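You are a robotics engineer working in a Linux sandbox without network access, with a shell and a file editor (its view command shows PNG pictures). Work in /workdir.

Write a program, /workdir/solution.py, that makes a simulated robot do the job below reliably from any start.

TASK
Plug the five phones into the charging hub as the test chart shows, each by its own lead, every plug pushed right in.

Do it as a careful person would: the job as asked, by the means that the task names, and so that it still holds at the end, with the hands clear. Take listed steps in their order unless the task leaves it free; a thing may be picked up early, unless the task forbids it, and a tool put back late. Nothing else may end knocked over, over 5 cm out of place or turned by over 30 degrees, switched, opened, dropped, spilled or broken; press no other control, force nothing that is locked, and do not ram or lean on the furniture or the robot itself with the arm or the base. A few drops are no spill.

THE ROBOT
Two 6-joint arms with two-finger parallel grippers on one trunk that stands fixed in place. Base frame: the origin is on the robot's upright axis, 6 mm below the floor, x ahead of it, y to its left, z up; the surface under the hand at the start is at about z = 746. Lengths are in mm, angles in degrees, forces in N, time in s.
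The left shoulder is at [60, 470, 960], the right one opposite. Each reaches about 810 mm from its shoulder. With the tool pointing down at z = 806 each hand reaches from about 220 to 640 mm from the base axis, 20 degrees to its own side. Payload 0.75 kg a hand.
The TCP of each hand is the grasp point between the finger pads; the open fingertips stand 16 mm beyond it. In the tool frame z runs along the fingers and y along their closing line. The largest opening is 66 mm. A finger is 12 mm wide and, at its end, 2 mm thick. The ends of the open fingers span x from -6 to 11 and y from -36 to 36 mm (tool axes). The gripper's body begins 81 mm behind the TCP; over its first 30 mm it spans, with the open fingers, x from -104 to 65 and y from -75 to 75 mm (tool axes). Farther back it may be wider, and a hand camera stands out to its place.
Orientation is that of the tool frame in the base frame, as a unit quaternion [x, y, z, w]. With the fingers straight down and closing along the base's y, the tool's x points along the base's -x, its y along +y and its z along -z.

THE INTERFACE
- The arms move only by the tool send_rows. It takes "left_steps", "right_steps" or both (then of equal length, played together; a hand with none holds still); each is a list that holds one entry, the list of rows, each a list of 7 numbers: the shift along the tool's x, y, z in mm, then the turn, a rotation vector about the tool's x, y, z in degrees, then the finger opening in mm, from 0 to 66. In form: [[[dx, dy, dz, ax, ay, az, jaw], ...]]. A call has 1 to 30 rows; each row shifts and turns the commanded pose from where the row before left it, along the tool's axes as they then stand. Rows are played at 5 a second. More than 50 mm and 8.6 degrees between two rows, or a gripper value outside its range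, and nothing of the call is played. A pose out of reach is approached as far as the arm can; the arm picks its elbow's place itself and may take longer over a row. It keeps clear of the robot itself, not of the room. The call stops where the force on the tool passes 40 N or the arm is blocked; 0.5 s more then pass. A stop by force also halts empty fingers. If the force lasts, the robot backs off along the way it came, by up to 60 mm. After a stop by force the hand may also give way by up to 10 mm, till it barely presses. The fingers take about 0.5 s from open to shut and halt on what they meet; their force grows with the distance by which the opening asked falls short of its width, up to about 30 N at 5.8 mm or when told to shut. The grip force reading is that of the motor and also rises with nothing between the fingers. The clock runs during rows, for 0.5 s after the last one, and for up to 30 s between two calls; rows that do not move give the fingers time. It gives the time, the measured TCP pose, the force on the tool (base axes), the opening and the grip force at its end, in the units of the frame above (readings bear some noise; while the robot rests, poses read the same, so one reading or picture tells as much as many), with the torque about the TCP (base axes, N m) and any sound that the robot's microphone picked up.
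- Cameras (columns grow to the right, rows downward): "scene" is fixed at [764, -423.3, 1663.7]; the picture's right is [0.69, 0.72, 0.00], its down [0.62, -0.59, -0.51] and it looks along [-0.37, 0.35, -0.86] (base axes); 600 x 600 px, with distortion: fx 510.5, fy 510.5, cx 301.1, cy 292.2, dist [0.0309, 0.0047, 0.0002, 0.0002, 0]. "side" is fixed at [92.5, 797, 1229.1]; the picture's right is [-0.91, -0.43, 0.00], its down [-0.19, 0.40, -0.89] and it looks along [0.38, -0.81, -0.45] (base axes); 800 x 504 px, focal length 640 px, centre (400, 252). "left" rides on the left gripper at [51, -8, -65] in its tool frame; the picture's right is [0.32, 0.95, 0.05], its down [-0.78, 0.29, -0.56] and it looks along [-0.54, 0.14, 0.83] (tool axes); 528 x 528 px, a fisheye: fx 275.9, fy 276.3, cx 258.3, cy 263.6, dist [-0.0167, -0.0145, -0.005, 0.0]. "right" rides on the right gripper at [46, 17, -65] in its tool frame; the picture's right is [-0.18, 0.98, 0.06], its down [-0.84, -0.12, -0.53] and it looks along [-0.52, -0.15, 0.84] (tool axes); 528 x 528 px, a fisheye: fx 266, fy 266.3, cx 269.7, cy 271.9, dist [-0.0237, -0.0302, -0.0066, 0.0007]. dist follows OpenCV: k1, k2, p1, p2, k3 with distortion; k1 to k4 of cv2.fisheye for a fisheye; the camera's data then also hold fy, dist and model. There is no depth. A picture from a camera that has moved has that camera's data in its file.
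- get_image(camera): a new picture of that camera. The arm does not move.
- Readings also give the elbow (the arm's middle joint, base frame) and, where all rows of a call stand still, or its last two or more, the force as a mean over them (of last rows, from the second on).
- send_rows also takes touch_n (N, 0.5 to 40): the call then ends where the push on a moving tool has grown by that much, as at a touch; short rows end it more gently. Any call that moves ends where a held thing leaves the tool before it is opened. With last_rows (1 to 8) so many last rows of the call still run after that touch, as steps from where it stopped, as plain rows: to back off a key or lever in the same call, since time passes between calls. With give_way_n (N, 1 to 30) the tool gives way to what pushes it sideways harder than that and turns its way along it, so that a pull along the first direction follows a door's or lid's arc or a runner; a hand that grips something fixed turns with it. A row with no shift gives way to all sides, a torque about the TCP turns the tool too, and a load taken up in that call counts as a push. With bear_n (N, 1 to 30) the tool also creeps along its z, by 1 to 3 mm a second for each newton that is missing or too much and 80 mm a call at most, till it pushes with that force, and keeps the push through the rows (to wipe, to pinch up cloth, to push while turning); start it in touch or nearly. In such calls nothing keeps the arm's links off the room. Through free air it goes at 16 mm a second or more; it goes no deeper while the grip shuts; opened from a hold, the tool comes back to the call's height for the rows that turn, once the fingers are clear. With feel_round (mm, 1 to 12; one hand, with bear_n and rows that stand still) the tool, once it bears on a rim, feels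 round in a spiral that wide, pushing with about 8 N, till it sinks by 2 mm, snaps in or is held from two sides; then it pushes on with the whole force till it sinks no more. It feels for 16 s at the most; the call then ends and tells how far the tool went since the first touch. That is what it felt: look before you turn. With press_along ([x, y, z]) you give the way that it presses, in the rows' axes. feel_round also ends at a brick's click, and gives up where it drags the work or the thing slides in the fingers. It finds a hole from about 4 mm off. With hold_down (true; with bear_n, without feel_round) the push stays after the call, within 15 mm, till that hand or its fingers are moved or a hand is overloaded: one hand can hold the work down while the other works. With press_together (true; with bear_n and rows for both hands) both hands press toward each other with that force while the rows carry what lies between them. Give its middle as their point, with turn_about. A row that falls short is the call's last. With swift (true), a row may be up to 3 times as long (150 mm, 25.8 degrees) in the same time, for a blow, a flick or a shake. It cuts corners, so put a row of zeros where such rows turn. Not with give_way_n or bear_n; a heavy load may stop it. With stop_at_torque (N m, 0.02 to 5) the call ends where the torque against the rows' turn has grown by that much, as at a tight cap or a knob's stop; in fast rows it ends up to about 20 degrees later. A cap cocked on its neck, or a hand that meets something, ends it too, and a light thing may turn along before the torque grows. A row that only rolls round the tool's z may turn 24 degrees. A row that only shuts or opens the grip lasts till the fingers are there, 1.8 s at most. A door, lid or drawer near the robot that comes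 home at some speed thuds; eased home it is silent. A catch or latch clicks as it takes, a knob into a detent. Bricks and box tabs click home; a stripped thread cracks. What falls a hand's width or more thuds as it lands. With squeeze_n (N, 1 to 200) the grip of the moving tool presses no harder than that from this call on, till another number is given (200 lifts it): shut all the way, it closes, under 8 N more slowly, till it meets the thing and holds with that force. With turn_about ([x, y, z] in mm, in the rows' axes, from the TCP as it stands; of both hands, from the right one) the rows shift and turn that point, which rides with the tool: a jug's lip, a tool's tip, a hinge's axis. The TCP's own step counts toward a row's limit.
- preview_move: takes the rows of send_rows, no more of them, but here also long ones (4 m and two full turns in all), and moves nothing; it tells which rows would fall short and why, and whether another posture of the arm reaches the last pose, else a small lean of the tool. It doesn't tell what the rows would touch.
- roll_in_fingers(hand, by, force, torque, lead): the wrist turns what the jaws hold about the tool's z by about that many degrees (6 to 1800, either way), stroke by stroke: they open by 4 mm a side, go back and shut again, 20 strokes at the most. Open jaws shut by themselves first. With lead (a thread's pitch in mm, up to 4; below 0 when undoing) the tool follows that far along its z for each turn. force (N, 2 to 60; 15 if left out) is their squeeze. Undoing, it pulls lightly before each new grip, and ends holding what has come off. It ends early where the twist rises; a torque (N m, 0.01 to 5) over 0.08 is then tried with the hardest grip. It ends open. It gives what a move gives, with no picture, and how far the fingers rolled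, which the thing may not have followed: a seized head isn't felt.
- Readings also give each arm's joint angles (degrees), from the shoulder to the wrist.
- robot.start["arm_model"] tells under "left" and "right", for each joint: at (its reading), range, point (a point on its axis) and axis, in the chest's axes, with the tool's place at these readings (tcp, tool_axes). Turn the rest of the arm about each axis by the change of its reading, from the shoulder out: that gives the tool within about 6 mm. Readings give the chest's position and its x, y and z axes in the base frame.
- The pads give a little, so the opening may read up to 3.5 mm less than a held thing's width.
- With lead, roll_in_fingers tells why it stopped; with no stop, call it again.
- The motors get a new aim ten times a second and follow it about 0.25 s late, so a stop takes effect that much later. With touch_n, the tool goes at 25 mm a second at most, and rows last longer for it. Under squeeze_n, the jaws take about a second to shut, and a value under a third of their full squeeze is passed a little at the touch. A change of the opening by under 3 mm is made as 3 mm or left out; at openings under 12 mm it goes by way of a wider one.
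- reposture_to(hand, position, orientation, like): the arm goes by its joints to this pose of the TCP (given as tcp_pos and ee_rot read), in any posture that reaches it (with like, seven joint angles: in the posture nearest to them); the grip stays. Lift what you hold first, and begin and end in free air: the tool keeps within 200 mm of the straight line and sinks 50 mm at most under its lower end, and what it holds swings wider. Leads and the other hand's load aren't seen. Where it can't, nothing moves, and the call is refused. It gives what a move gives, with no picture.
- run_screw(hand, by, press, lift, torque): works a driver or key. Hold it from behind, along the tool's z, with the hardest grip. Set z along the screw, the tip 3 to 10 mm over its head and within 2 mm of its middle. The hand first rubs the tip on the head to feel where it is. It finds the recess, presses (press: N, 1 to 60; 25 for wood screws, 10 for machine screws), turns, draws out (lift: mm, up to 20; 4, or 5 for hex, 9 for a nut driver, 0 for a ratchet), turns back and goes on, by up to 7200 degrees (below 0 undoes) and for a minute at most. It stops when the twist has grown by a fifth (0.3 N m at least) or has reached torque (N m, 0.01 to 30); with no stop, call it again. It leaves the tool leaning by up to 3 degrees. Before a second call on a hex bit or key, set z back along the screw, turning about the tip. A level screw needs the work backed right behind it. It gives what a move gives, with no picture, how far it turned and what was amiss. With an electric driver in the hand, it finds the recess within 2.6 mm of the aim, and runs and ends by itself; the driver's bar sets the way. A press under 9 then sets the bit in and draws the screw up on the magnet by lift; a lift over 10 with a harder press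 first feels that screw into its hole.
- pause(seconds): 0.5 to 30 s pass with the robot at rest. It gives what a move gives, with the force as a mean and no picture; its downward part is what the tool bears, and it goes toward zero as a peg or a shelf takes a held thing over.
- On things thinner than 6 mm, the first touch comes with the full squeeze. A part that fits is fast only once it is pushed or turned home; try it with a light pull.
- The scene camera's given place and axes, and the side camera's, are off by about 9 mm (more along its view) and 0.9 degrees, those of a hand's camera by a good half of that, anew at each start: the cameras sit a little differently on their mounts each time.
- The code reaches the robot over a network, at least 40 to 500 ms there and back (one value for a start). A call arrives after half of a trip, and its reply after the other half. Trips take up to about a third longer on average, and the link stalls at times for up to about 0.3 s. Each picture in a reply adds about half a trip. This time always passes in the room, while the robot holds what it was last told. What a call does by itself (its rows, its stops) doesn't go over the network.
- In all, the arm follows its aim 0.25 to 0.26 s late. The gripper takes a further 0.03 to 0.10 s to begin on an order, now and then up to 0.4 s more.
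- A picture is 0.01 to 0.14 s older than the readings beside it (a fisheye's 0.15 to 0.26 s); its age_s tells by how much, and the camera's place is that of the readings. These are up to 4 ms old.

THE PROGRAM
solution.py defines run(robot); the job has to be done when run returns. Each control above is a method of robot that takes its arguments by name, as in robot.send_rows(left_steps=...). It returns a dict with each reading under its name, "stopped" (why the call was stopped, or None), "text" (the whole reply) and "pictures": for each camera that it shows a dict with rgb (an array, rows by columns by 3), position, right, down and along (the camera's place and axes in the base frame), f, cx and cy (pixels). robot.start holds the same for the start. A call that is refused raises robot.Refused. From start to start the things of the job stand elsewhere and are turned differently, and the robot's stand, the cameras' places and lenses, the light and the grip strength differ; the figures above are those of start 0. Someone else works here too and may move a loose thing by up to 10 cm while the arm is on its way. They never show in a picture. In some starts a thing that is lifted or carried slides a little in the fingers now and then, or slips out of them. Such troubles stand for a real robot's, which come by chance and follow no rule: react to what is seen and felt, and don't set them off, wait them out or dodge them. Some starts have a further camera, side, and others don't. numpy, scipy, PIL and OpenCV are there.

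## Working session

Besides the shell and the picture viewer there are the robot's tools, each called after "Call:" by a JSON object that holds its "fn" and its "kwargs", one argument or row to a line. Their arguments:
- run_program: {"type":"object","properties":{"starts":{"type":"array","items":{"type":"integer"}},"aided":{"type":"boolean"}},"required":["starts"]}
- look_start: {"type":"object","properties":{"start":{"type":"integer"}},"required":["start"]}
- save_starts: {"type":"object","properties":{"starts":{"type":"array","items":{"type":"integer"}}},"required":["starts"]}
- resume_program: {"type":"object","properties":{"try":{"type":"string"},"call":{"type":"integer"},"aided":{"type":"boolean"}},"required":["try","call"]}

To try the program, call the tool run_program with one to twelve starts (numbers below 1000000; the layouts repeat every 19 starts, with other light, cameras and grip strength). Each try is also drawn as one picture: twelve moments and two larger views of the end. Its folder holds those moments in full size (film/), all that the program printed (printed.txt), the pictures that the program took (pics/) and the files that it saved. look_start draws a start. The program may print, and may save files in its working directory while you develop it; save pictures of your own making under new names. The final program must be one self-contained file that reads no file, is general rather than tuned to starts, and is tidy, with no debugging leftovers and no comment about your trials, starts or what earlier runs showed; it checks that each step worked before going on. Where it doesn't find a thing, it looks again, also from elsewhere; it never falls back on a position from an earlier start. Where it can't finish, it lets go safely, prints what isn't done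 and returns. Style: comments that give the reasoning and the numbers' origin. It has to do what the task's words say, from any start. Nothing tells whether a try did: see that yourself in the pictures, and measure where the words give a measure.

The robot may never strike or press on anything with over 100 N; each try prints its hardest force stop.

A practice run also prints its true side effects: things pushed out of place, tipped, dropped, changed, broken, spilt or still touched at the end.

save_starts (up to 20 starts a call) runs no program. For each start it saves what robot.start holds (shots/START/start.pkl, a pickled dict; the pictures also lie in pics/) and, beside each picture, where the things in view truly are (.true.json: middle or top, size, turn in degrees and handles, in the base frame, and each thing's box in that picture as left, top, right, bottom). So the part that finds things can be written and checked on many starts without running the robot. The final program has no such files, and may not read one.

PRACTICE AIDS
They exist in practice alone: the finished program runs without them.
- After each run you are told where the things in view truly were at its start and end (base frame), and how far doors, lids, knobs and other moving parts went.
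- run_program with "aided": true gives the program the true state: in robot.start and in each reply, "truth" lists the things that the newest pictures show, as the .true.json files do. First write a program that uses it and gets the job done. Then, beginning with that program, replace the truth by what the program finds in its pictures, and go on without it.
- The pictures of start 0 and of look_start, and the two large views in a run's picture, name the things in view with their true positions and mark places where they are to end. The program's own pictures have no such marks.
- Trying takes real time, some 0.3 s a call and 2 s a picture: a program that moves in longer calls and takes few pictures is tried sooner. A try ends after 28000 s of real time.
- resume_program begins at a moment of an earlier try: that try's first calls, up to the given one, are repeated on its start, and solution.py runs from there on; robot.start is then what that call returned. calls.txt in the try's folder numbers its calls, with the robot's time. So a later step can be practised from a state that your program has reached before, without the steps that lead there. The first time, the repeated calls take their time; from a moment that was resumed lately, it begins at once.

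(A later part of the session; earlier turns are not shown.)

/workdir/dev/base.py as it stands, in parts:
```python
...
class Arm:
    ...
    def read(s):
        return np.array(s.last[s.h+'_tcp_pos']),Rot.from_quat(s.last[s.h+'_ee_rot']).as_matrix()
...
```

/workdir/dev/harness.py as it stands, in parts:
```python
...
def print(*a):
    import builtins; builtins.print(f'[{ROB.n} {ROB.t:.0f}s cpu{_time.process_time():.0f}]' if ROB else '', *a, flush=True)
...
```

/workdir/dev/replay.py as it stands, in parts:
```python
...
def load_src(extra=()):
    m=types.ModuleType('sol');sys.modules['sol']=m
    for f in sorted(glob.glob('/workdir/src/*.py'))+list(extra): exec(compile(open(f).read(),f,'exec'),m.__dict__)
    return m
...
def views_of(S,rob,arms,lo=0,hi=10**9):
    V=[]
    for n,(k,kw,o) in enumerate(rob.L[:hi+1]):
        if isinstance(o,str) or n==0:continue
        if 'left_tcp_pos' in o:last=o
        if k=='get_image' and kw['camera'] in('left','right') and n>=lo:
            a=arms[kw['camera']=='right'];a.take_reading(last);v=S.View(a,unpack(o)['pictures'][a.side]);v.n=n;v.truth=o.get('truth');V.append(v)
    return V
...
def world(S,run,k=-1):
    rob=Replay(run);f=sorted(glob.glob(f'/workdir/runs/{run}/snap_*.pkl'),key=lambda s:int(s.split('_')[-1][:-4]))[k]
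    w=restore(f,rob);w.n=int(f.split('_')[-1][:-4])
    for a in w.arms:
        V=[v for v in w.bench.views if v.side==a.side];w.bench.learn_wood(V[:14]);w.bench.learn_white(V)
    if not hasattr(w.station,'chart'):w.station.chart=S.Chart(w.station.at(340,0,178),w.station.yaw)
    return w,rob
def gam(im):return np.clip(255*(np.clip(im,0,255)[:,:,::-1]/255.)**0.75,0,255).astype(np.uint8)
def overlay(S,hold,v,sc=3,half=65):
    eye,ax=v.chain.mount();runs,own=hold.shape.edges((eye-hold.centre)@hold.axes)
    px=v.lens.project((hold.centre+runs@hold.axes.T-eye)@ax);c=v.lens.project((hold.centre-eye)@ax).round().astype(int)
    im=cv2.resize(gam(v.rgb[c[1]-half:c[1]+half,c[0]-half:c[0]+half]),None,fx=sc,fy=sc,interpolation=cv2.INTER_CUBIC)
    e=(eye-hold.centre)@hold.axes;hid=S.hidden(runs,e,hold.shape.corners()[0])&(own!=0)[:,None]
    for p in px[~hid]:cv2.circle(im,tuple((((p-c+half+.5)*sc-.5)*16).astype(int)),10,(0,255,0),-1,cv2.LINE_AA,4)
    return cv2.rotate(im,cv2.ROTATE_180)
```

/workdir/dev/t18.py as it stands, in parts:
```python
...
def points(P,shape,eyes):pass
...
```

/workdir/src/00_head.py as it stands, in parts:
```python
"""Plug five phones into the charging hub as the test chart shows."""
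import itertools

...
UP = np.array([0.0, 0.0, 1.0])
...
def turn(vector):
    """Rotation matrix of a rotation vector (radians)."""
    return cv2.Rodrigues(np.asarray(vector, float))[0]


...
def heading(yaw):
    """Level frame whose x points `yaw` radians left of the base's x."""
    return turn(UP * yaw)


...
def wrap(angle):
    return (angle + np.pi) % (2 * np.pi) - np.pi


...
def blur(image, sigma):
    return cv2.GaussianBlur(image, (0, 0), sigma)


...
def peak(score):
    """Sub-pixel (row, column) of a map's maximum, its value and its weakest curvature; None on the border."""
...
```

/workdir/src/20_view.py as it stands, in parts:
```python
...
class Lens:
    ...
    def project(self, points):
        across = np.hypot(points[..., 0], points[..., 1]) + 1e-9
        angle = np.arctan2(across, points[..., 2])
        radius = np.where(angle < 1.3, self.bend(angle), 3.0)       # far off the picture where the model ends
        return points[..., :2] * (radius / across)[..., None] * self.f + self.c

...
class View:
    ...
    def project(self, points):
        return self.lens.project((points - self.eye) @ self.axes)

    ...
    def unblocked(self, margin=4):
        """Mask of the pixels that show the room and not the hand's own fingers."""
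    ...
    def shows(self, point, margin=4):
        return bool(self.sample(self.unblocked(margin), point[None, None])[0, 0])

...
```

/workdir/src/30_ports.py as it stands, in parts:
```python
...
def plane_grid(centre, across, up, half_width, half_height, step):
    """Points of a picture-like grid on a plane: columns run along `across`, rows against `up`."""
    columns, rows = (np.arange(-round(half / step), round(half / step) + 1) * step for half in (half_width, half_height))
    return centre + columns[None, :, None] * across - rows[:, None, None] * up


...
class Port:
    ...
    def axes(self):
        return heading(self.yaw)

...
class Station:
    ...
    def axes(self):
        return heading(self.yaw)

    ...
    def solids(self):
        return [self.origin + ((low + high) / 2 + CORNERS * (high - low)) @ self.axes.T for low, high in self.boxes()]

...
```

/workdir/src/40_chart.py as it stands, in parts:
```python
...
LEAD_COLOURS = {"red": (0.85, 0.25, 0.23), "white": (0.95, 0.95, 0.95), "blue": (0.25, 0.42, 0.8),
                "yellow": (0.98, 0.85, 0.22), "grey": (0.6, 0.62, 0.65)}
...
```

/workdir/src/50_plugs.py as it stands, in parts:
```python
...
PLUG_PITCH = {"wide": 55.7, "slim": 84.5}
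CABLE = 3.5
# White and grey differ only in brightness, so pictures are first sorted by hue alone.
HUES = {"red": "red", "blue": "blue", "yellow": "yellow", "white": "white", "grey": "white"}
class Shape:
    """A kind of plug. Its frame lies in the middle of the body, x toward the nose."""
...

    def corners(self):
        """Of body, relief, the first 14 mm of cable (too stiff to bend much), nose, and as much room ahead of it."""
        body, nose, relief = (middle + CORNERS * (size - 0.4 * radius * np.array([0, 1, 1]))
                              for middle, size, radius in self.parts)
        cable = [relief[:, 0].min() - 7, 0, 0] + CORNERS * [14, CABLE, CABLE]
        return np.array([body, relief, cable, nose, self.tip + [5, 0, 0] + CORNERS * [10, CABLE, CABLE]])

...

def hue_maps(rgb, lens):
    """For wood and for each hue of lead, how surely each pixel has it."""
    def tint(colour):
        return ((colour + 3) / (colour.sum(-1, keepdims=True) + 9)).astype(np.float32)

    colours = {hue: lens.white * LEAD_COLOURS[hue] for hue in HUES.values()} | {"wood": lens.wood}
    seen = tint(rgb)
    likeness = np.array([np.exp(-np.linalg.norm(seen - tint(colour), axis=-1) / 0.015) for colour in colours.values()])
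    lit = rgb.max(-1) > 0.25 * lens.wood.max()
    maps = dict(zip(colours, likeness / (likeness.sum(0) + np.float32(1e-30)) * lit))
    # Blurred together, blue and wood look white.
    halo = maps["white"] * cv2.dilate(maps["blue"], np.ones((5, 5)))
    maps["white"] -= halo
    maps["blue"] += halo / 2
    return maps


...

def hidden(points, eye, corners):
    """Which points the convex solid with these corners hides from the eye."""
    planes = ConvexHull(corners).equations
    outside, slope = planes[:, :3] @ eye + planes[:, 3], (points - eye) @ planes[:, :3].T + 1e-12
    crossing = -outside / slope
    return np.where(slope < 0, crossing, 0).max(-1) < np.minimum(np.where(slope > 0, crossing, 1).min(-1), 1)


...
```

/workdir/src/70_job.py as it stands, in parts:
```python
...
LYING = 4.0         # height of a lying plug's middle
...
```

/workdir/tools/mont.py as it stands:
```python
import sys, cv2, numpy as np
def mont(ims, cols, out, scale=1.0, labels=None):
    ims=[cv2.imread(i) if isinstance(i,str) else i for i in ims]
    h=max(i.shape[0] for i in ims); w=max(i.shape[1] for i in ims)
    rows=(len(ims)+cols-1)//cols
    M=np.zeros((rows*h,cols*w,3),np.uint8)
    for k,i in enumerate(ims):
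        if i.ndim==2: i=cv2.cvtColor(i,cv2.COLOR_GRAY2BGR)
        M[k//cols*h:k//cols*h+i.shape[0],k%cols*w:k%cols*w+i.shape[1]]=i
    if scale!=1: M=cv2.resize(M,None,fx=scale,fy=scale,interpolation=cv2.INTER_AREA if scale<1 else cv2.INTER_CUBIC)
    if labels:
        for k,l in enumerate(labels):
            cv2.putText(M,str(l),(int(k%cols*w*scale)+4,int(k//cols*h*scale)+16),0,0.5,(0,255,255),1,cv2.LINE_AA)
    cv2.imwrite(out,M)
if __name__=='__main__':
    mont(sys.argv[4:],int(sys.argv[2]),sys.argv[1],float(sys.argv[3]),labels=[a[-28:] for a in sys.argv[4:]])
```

View /workdir/v/a.png

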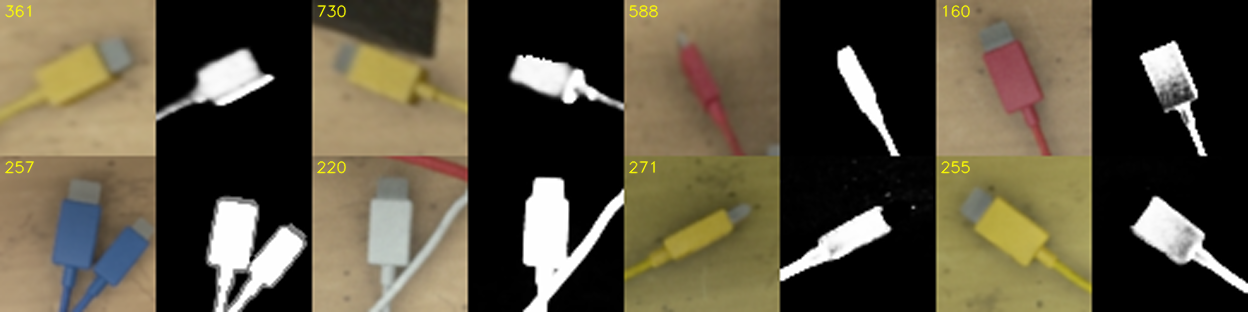

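```bash
cd /workdir && python3 - <<'E'
s=open('src/50_plugs.py').read()
a=s.index('def hue_maps');b=s.index('def hidden(')
new='''def hue_maps(rgb, lens, **nearby):
    """For wood and for each hue of lead, how surely each pixel has it; `nearby` gives colours seen on the spot."""
    def tint(colour):
        return ((colour + 3) / (colour.sum(-1, keepdims=True) + 9)).astype(np.float32)

    colours = {hue: lens.white * LEAD_COLOURS[hue] for hue in HUES.values()} | {"wood": lens.wood} | nearby
    seen = tint(rgb)
    likeness = np.array([np.exp(-np.linalg.norm(seen - tint(colour), axis=-1) / 0.015) for colour in colours.values()])
    lit = rgb.max(-1) > 0.25 * lens.wood.max()
    maps = dict(zip(colours, likeness / (likeness.sum(0) + np.float32(1e-30)) * lit))
    # Blurred together, blue and wood look white.
    halo = maps["white"] * cv2.dilate(maps["blue"], np.ones((5, 5))) * cv2.dilate(maps["wood"], np.ones((5, 5)))
    maps["white"] -= halo
    maps["blue"] += halo / 2
    return maps


# How well a plug's outline fits a picture (shared over joint area), and how the plug lies then.
Fit = collections.namedtuple("Fit", "overlap centre yaw on_side")


class Sighting:
    """Something plug-like on the bench, as one picture shows it, with the best fit of each kind of plug."""

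    def __init__(self, fits, shade):
        self.fits, self.shade = fits, shade
        self.overlap, self.centre = max(fits.values(), key=lambda fit: fit.overlap)[:2]


class Plan:
    """One picture laid out on the bench at a millimetre a cell, sorted by hue."""

    HALF = 42               # half the side of a plug's stencil
    EDGE = HALF + 5         # and of the patch that it is slid over

    def __init__(self, view, centre, reach, solids):
        self.view = view
        reach += self.EDGE
        self.points = plane_grid(centre, -np.eye(3)[1], np.eye(3)[0], reach, reach, 1.0)
        pixels = view.project(self.points).astype(np.float32)
        self.rgb = cv2.remap(blur(view.rgb.astype(np.float32), 0.7), pixels, None, cv2.INTER_LINEAR)
        line = view.eye - self.points
        steep = np.linalg.norm(line, axis=-1) < 2.6 * line[..., 2]
        self.free = cv2.remap(view.unblocked(1), pixels, None, cv2.INTER_NEAREST) * steep
        for corners in solids:
            cv2.fillConvexPoly(self.free, cv2.convexHull(self.cells(corners).astype(np.int32)), 0)
        self.maps = {hue: share * self.free for hue, share in hue_maps(self.rgb, view.lens).items()}
        self.known = sum(self.maps.values())

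    def cells(self, points):
        """(column, row) at which points appear."""
        eye, first = self.view.eye, self.points[0, 0]
        spots = eye + (points - eye) * (eye[2] - first[2]) / np.maximum(eye[2] - points[..., 2:], 2.0)
        return (first - spots)[..., 1::-1]

    def stencils(self, shape, spot, yaw, on_side):
        """Where a plug lying there shows its colour, where its nose, and the fringe round it."""
        middle = spot + UP * ((shape.width if on_side else shape.height) / 2 - LYING)
        corners = middle + shape.corners @ (heading(yaw) @ turn([on_side * np.pi / 2, 0, 0])).T
        canvas, layers = np.zeros((4 * (2 * self.HALF + 1),) * 2, np.uint8), []
        for outline in 4 * (self.cells(corners) - self.cells(spot) + self.HALF) + 2:
            cv2.fillConvexPoly(canvas, cv2.convexHull(outline.astype(np.int32)), 255)
            layers.append(canvas.copy())
        colour, whole, ahead = (cv2.resize(layer, None, fx=0.25, fy=0.25, interpolation=cv2.INTER_AREA) / np.float32(255)
                                for layer in layers[2:])
        return colour, whole - colour, cv2.dilate(ahead, cv2.getStructuringElement(cv2.MORPH_ELLIPSE, (11, 11))) - whole

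    def sighting(self, shapes, hue, row, column):
        """Fit each kind of plug, flat and on its narrow side, to the blob at this cell."""
        near, around, core = (np.s_[row - half:row + half + 1, column - half:column + half + 1] for half in (self.EDGE, 24, 2))
        # Sheen and shadow shift the colours, so the blob is cut out again by its own and that of the wood round it.
        wood = self.rgb[around][self.maps["wood"][around] > 0.5]
        wood = np.percentile(wood, 60, axis=0) if len(wood) > 100 else self.view.lens.wood
        colour = np.median(self.rgb[core], (0, 1))
        maps = hue_maps(self.rgb[near], self.view.lens, wood=wood, **{hue: colour})
        own, metal, spot = maps[hue] * self.free[near], maps["white"] * self.free[near], self.points[row, column]
        # What is hidden may be more of the same thing, so it counts half against the plug's ending there.
        beyond = own + (1 - self.known[near]) / 2

        def fit(shape, yaw, on_side):
            body, nose, fringe = self.stencils(shape, spot, yaw, on_side)
            hit, tipped, spilt = (cv2.matchTemplate(image, stencil, cv2.TM_CCORR) for image, stencil in (
                (own, body), (metal, nose), (beyond, fringe if hue == "white" else fringe + nose)))
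            place, overlap, _ = peak((hit + tipped / 2) / (body.sum() + nose.sum() / 2 + spilt)) or (np.full(2, 5), 0.0, 0.0)
            return Fit(overlap, spot - np.r_[place - 5, 0], wrap(yaw), on_side)

        def best(fits):
            return max(fits, key=lambda one: one.overlap)

        rough = best(fit(shapes[1], yaw, False) for yaw in np.radians(range(0, 360, 15))).yaw
        fits = {}
        for shape in shapes:
            tried = []
            for on_side in (False, True):
                found = best(fit(shape, rough + way + step, on_side) for way in (0, np.pi) for step in np.radians([-9, 0, 9]))
                for step in np.radians([4, 2, 1]):
                    found = best([found, fit(shape, found.yaw - step, on_side), fit(shape, found.yaw + step, on_side)])
                tried.append(found)
            fits[shape] = best(tried)
        # The wood lies in the same light as the plug, so this ratio tells white from grey.
        return Sighting(fits, (colour[1] + 1) / wood[1])

    def sightings(self, shapes, hue):
        """Plugs in this picture: spots of a lead's hue, thicker than its cable, that a plug's outline fits."""
        thick = blur(self.maps[hue], 3.5) - 0.5 * blur(self.maps[hue], 14.0)
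        thick = blur(thick * (thick > 0.44), 5.0)
        spots = (thick == cv2.dilate(thick, np.ones((13, 13)))) & (thick > 0.1)
        spots &= cv2.blur(self.maps["wood"], (51, 51)) > 0.25
        inner = np.s_[self.EDGE:-self.EDGE, self.EDGE:-self.EDGE]
        found = [self.sighting(shapes, hue, row, column) for row, column in np.argwhere(spots[inner]) + self.EDGE]
        return [one for one in found if one.overlap > 0.5 and not any(
            other.overlap > one.overlap and np.linalg.norm(other.centre - one.centre) < 9 for other in found)]


'''
s=s[:a]+new+s[b:]
s=s.replace('CABLE = 3.5\n','CABLE = 3.5         # its thickness\nLYING = 4.0         # height of a lying plug\'s middle\n')
s=s.replace('''    def corners(self):''','''    @functools.cached_property
    def corners(self):''').replace('shape.corners()','shape.corners')
open('src/50_plugs.py','w').write(s)
s=open('src/00_head.py').read().replace('import itertools','import collections\nimport functools\nimport itertools');open('src/00_head.py','w').write(s)
E
sed -i 's/shape.corners()/shape.corners/' dev/replay.py
cd dev; cat > t14.py <<'E'
# plug detection against the truth
from replay import *
import time
S=load_src();ims=[];lab=[]
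for run in sys.argv[1:]:
    w,rob=world(S,run,0);st=w.station;V=views_of(S,rob,w.arms,w.n+1)[:120:2]
    shapes=[S.Shape(st.hub),S.Shape(st.phones)]
    T={t['name']:t for t in rob.start['truth'] if 'plug' in t['name']}
    R={};t0=time.time();bad=[]
    for i,v in enumerate(w.bench.views[:28:2]+V):
        T.update({t['name']:t for t in getattr(v,'truth',None) or [] if 'plug' in t['name']})
        seated=[p.centre-p.axes[:,0]*13+(S.CORNERS*[50,24,14])@p.axes.T for p in st.hub+st.phones]
        pl=S.Plan(v,np.r_[(v.eye+v.axes[:,2]*170)[:2],w.bench.z+4],150,st.solids()+seated)
        for hue in ['red','blue','yellow','white']:
          for f in pl.sightings(shapes,hue):
            n=min([n for n in T if S.HUES[n.split()[1]]==hue],key=lambda n:np.linalg.norm((T[n]['centre']-f.centre)[:2]),default=None)
            if n is None:continue
            k=n.split()[0]=='slim';own,riv=f.fits[shapes[k]],f.fits[shapes[1-k]]
            dy=np.degrees(S.wrap(own.yaw-np.radians(T[n]['yaw']+90)))
            if np.linalg.norm((T[n]['centre']-f.centre)[:2])<20:R.setdefault(n+' side'*own.on_side,[]).append([own.overlap,own.overlap-riv.overlap,abs(dy)>25])
            else:bad.append((round(f.overlap,2),hue,getattr(v,'n',-i),f.centre[:2].round().tolist()))
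    print(run,round((time.time()-t0)/i,2))
    for k in sorted(R,key=str):a=np.array(R[k]);print(' ',k,len(a),'fit',np.percentile(a[:,0],[0,50,100]),'margin',np.percentile(a[:,1],[0,50]),int(a[:,2].sum()) or '')
    print(len(bad),sorted(bad)[::-1][:4])
E
(python3 t14.py 019_start10 018_start8 > /tmp/a.txt 2>&1 &  python3 t14.py 019_start2 018_start6 > /tmp/b.txt 2>&1; wait); cat /tmp/a.txt /tmp/b.txt
```

```text
019_start10 0.46
  slim blue plug 6 fit [0.61 0.71 0.74] margin [0.03 0.08] 
  slim grey plug 9 fit [0.59 0.84 0.87] margin [0.03 0.12] 
  slim grey plug side 3 fit [0.55 0.74 0.79] margin [-0.06  0.16] 
  slim red plug 7 fit [0.59 0.79 0.86] margin [0.1  0.12] 1
  slim red plug side 6 fit [0.79 0.81 0.82] margin [0.16 0.2 ] 6
  slim white plug 9 fit [0.61 0.82 0.85] margin [0.04 0.11] 
  slim white plug side 3 fit [0.51 0.52 0.55] margin [-0.06 -0.05] 1
  slim yellow plug 1 fit [0.86 0.86 0.86] margin [0.22 0.22] 
  wide blue plug 6 fit [0.52 0.69 0.75] margin [0.01 0.07] 
  wide grey plug 3 fit [0.76 0.86 0.88] margin [-0.02  0.2 ] 
  wide grey plug side 1 fit [0.76 0.76 0.76] margin [-0.02 -0.02] 
  wide red plug 2 fit [0.81 0.81 0.82] margin [0.09 0.09] 
  wide red plug side 1 fit [0.68 0.68 0.68] margin [-0.03 -0.03] 
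  wide white plug 6 fit [0.59 0.66 0.77] margin [-0.    0.12] 2
  wide yellow plug 3 fit [0.   0.82 0.85] margin [-0.67  0.13] 
29 [(0.66, 'red', 633, [430.0, 252.0]), (0.62, 'white', 160, [704.0, 297.0]), (0.61, 'white', 594, [381.0, 188.0]), (0.61, 'white', -7, [434.0, -215.0])]
018_start8 0.55
  slim blue plug 5 fit [0.67 0.73 0.76] margin [0.08 0.09] 
  slim grey plug 3 fit [0.85 0.88 0.89] margin [0.06 0.1 ] 
  slim red plug 1 fit [0.84 0.84 0.84] margin [0.22 0.22] 
  slim white plug 4 fit [0.81 0.84 0.88] margin [0.07 0.11] 
  slim yellow plug 5 fit [0.52 0.66 0.74] margin [0.03 0.09] 
  wide blue plug 5 fit [0.52 0.79 0.82] margin [0.   0.12] 
  wide grey plug 7 fit [0.63 0.85 0.89] margin [-0.    0.11] 
  wide red plug 4 fit [0.58 0.85 0.87] margin [0.03 0.11] 
  wide white plug 5 fit [0.64 0.88 0.9 ] margin [-0.    0.21] 1
  wide yellow plug 4 fit [0.6  0.73 0.8 ] margin [0.01 0.07] 
8 [(0.62, 'white', -2, [733.0, 556.0]), (0.59, 'white', -1, [567.0, 477.0]), (0.55, 'white', -1, [341.0, 503.0]), (0.52, 'white', -1, [291.0, 407.0])]
019_start2 0.47
  slim blue plug 9 fit [0.63 0.74 0.82] margin [0.05 0.08] 
  slim grey plug 8 fit [0.84 0.85 0.88] margin [0.08 0.13] 
  slim grey plug side 1 fit [0.76 0.76 0.76] margin [0.21 0.21] 
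  slim red plug 12 fit [0.64 0.8  0.87] margin [0.05 0.16] 10
  slim red plug side 1 fit [0.6 0.6 0.6] margin [0.11 0.11] 
  slim white plug 10 fit [0.67 0.84 0.86] margin [0.05 0.09] 
  slim white plug side 1 fit [0.55 0.55 0.55] margin [-0.07 -0.07] 
  slim yellow plug 5 fit [0.64 0.73 0.76] margin [0.01 0.07] 1
  wide blue plug 4 fit [0.73 0.8  0.85] margin [0.13 0.16] 
  wide grey plug 1 fit [0.81 0.81 0.81] margin [0.18 0.18] 
  wide red plug 4 fit [0.76 0.84 0.89] margin [0.04 0.12] 
  wide white plug 5 fit [0.69 0.86 0.89] margin [-0.02  0.24] 
  wide yellow plug 5 fit [0.76 0.8  0.84] margin [0.15 0.17] 2
  wide yellow plug side 2 fit [0.71 0.71 0.72] margin [-0.01 -0.01] 2
34 [(0.62, 'white', 328, [320.0, 58.0]), (0.62, 'white', 280, [320.0, 59.0]), (0.58, 'white', 366, [572.0, 647.0]), (0.58, 'white', 318, [572.0, 647.0])]
018_start6 0.49
  slim blue plug 4 fit [0.55 0.63 0.67] margin [0.08 0.12] 
  slim grey plug 4 fit [0.58 0.79 0.86] margin [0.17 0.18] 
  slim red plug 4 fit [0.8  0.84 0.87] margin [0.16 0.21] 
  slim white plug 4 fit [0.74 0.78 0.86] margin [0.11 0.16] 
  slim yellow plug 2 fit [0.81 0.83 0.85] margin [0.15 0.18] 
  wide blue plug 3 fit [0.63 0.65 0.67] margin [-0.    0.02] 
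  wide blue plug side 1 fit [0.67 0.67 0.67] margin [0.06 0.06] 
  wide grey plug 4 fit [0.84 0.87 0.88] margin [0.15 0.18] 
  wide grey plug side 1 fit [0.77 0.77 0.77] margin [0.05 0.05] 
  wide red plug 2 fit [0.84 0.85 0.87] margin [0.09 0.12] 
  wide white plug 3 fit [0.7  0.85 0.87] margin [0.05 0.17] 
  wide yellow plug 1 fit [0.83 0.83 0.83] margin [0.14 0.14] 
4 [(0.55, 'white', -2, [626.0, 554.0]), (0.54, 'white', -8, [360.0, -327.0]), (0.53, 'white', -8, [559.0, -314.0]), (0.51, 'white', -8, [398.0, -347.0])]
```

```bash
cd /workdir && sed -i 's|    maps\["blue"\] += halo / 2|    maps["blue"] += halo|' src/50_plugs.py && cd dev && (python3 t14.py 019_start10 018_start8 > /tmp/a.txt 2>&1 &  python3 t14.py 019_start2 018_start6 > /tmp/b.txt 2>&1; wait); cat /tmp/a.txt /tmp/b.txt | grep -E "blue|start"
```

```text
019_start10 0.5
  slim blue plug 7 fit [0.5  0.73 0.79] margin [0.01 0.03] 
  wide blue plug 5 fit [0.6  0.74 0.75] margin [0.05 0.11] 1
  wide blue plug side 2 fit [0.45 0.52 0.6 ] margin [-0.15 -0.07] 1
41 [(0.66, 'red', 633, [430.0, 252.0]), (0.62, 'white', 160, [704.0, 297.0]), (0.62, 'white', -7, [434.0, -215.0]), (0.62, 'blue', 376, [392.0, 25.0])]
018_start8 0.58
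  slim blue plug 5 fit [0.72 0.77 0.81] margin [0.03 0.05] 
  wide blue plug 5 fit [0.6  0.82 0.87] margin [0.06 0.18] 
019_start2 0.56
  slim blue plug 9 fit [0.7  0.8  0.85] margin [0.05 0.07] 
  wide blue plug 4 fit [0.76 0.84 0.88] margin [0.18 0.21] 
47 [(0.62, 'white', 328, [320.0, 58.0]), (0.62, 'white', 280, [320.0, 59.0]), (0.59, 'blue', 632, [389.0, -208.0]), (0.58, 'white', 366, [572.0, 647.0])]
018_start6 0.56
  slim blue plug 5 fit [0.54 0.68 0.74] margin [0.05 0.11] 
  wide blue plug 5 fit [0.53 0.68 0.71] margin [0.   0.07] 1
8 [(0.55, 'white', -2, [626.0, 554.0]), (0.54, 'white', -8, [559.0, -314.0]), (0.54, 'white', -8, [360.0, -327.0]), (0.52, 'blue', -10, [395.0, -287.0])]
```

```bash
cd /workdir && python3 - <<'E'
s=open('src/50_plugs.py').read()
s=s.replace('''    likeness = np.array([np.exp(-np.linalg.norm(seen - tint(colour), axis=-1) / 0.015) for colour in colours.values()])
''','''    off = {hue: np.linalg.norm(seen - tint(colour), axis=-1) for hue, colour in colours.items()}
    likeness = np.exp(-np.array(list(off.values())) / 0.015)
''').replace('''    maps["blue"] += halo
''','''    bluish = off["blue"] < 1.5 * off["wood"]        # being darker, blue shows less in an even blend
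    maps["blue"] += halo * bluish
    maps["wood"] += halo * ~bluish
''')
open('src/50_plugs.py','w').write(s)
E
cd dev && (python3 t14.py 019_start10 018_start8 > /tmp/a.txt 2>&1 &  python3 t14.py 019_start2 018_start6 > /tmp/b.txt 2>&1; wait); cat /tmp/a.txt /tmp/b.txt | grep -E "blue|start"
```

```text
019_start10 0.45
  slim blue plug 6 fit [0.69 0.84 0.85] margin [0.05 0.12] 
  wide blue plug 6 fit [0.54 0.7  0.82] margin [0.   0.06] 1
018_start8 0.58
  slim blue plug 5 fit [0.76 0.81 0.84] margin [0.11 0.13] 
  wide blue plug 5 fit [0.59 0.87 0.88] margin [0.01 0.15] 
019_start2 0.47
  slim blue plug 9 fit [0.71 0.84 0.86] margin [0.09 0.11] 
  wide blue plug 4 fit [0.83 0.88 0.89] margin [0.17 0.19] 
018_start6 0.52
  slim blue plug 5 fit [0.51 0.65 0.79] margin [0.11 0.14] 
  wide blue plug 3 fit [0.52 0.68 0.69] margin [-0.01  0.01] 1
  wide blue plug side 2 fit [0.71 0.71 0.72] margin [0.02 0.03] 
```

```bash
cd /workdir/dev; cat > t22.py <<'E'
from replay import *
S=load_src();ims=[];lab=[]
w,rob=world(S,'018_start6',0);st=w.station;shapes=[S.Shape(st.hub),S.Shape(st.phones)]
T={t['name']:t for t in rob.start['truth'] if 'plug' in t['name']};c=np.array(T['wide blue plug']['centre']);print(c,w.bench.z)
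for v in w.bench.views[14:28]+views_of(S,rob,w.arms,w.n+1):
    if v.shows(c,10) and np.linalg.norm(v.eye-c)<330:
        pl=S.Plan(v,np.r_[c[:2],w.bench.z+4],15,w.station.solids());F=pl.sightings(shapes,'blue')
        s=np.s_[25:-25,25:-25]
        ims+= [gam(pl.rgb[s]),np.repeat((pl.maps['blue'][s]*255).astype(np.uint8)[...,None],3,2)];lab+=[' '.join(f'{f.fits[k].overlap:.2f}'+'s'*f.fits[k].on_side for f in F for k in shapes),'']
mont(ims[:16],8,'/workdir/v/a.png',2.2,lab[:16])
E
python3 t22.py
```

```text
[ 522. -330.  752.] 749.269409349109
```

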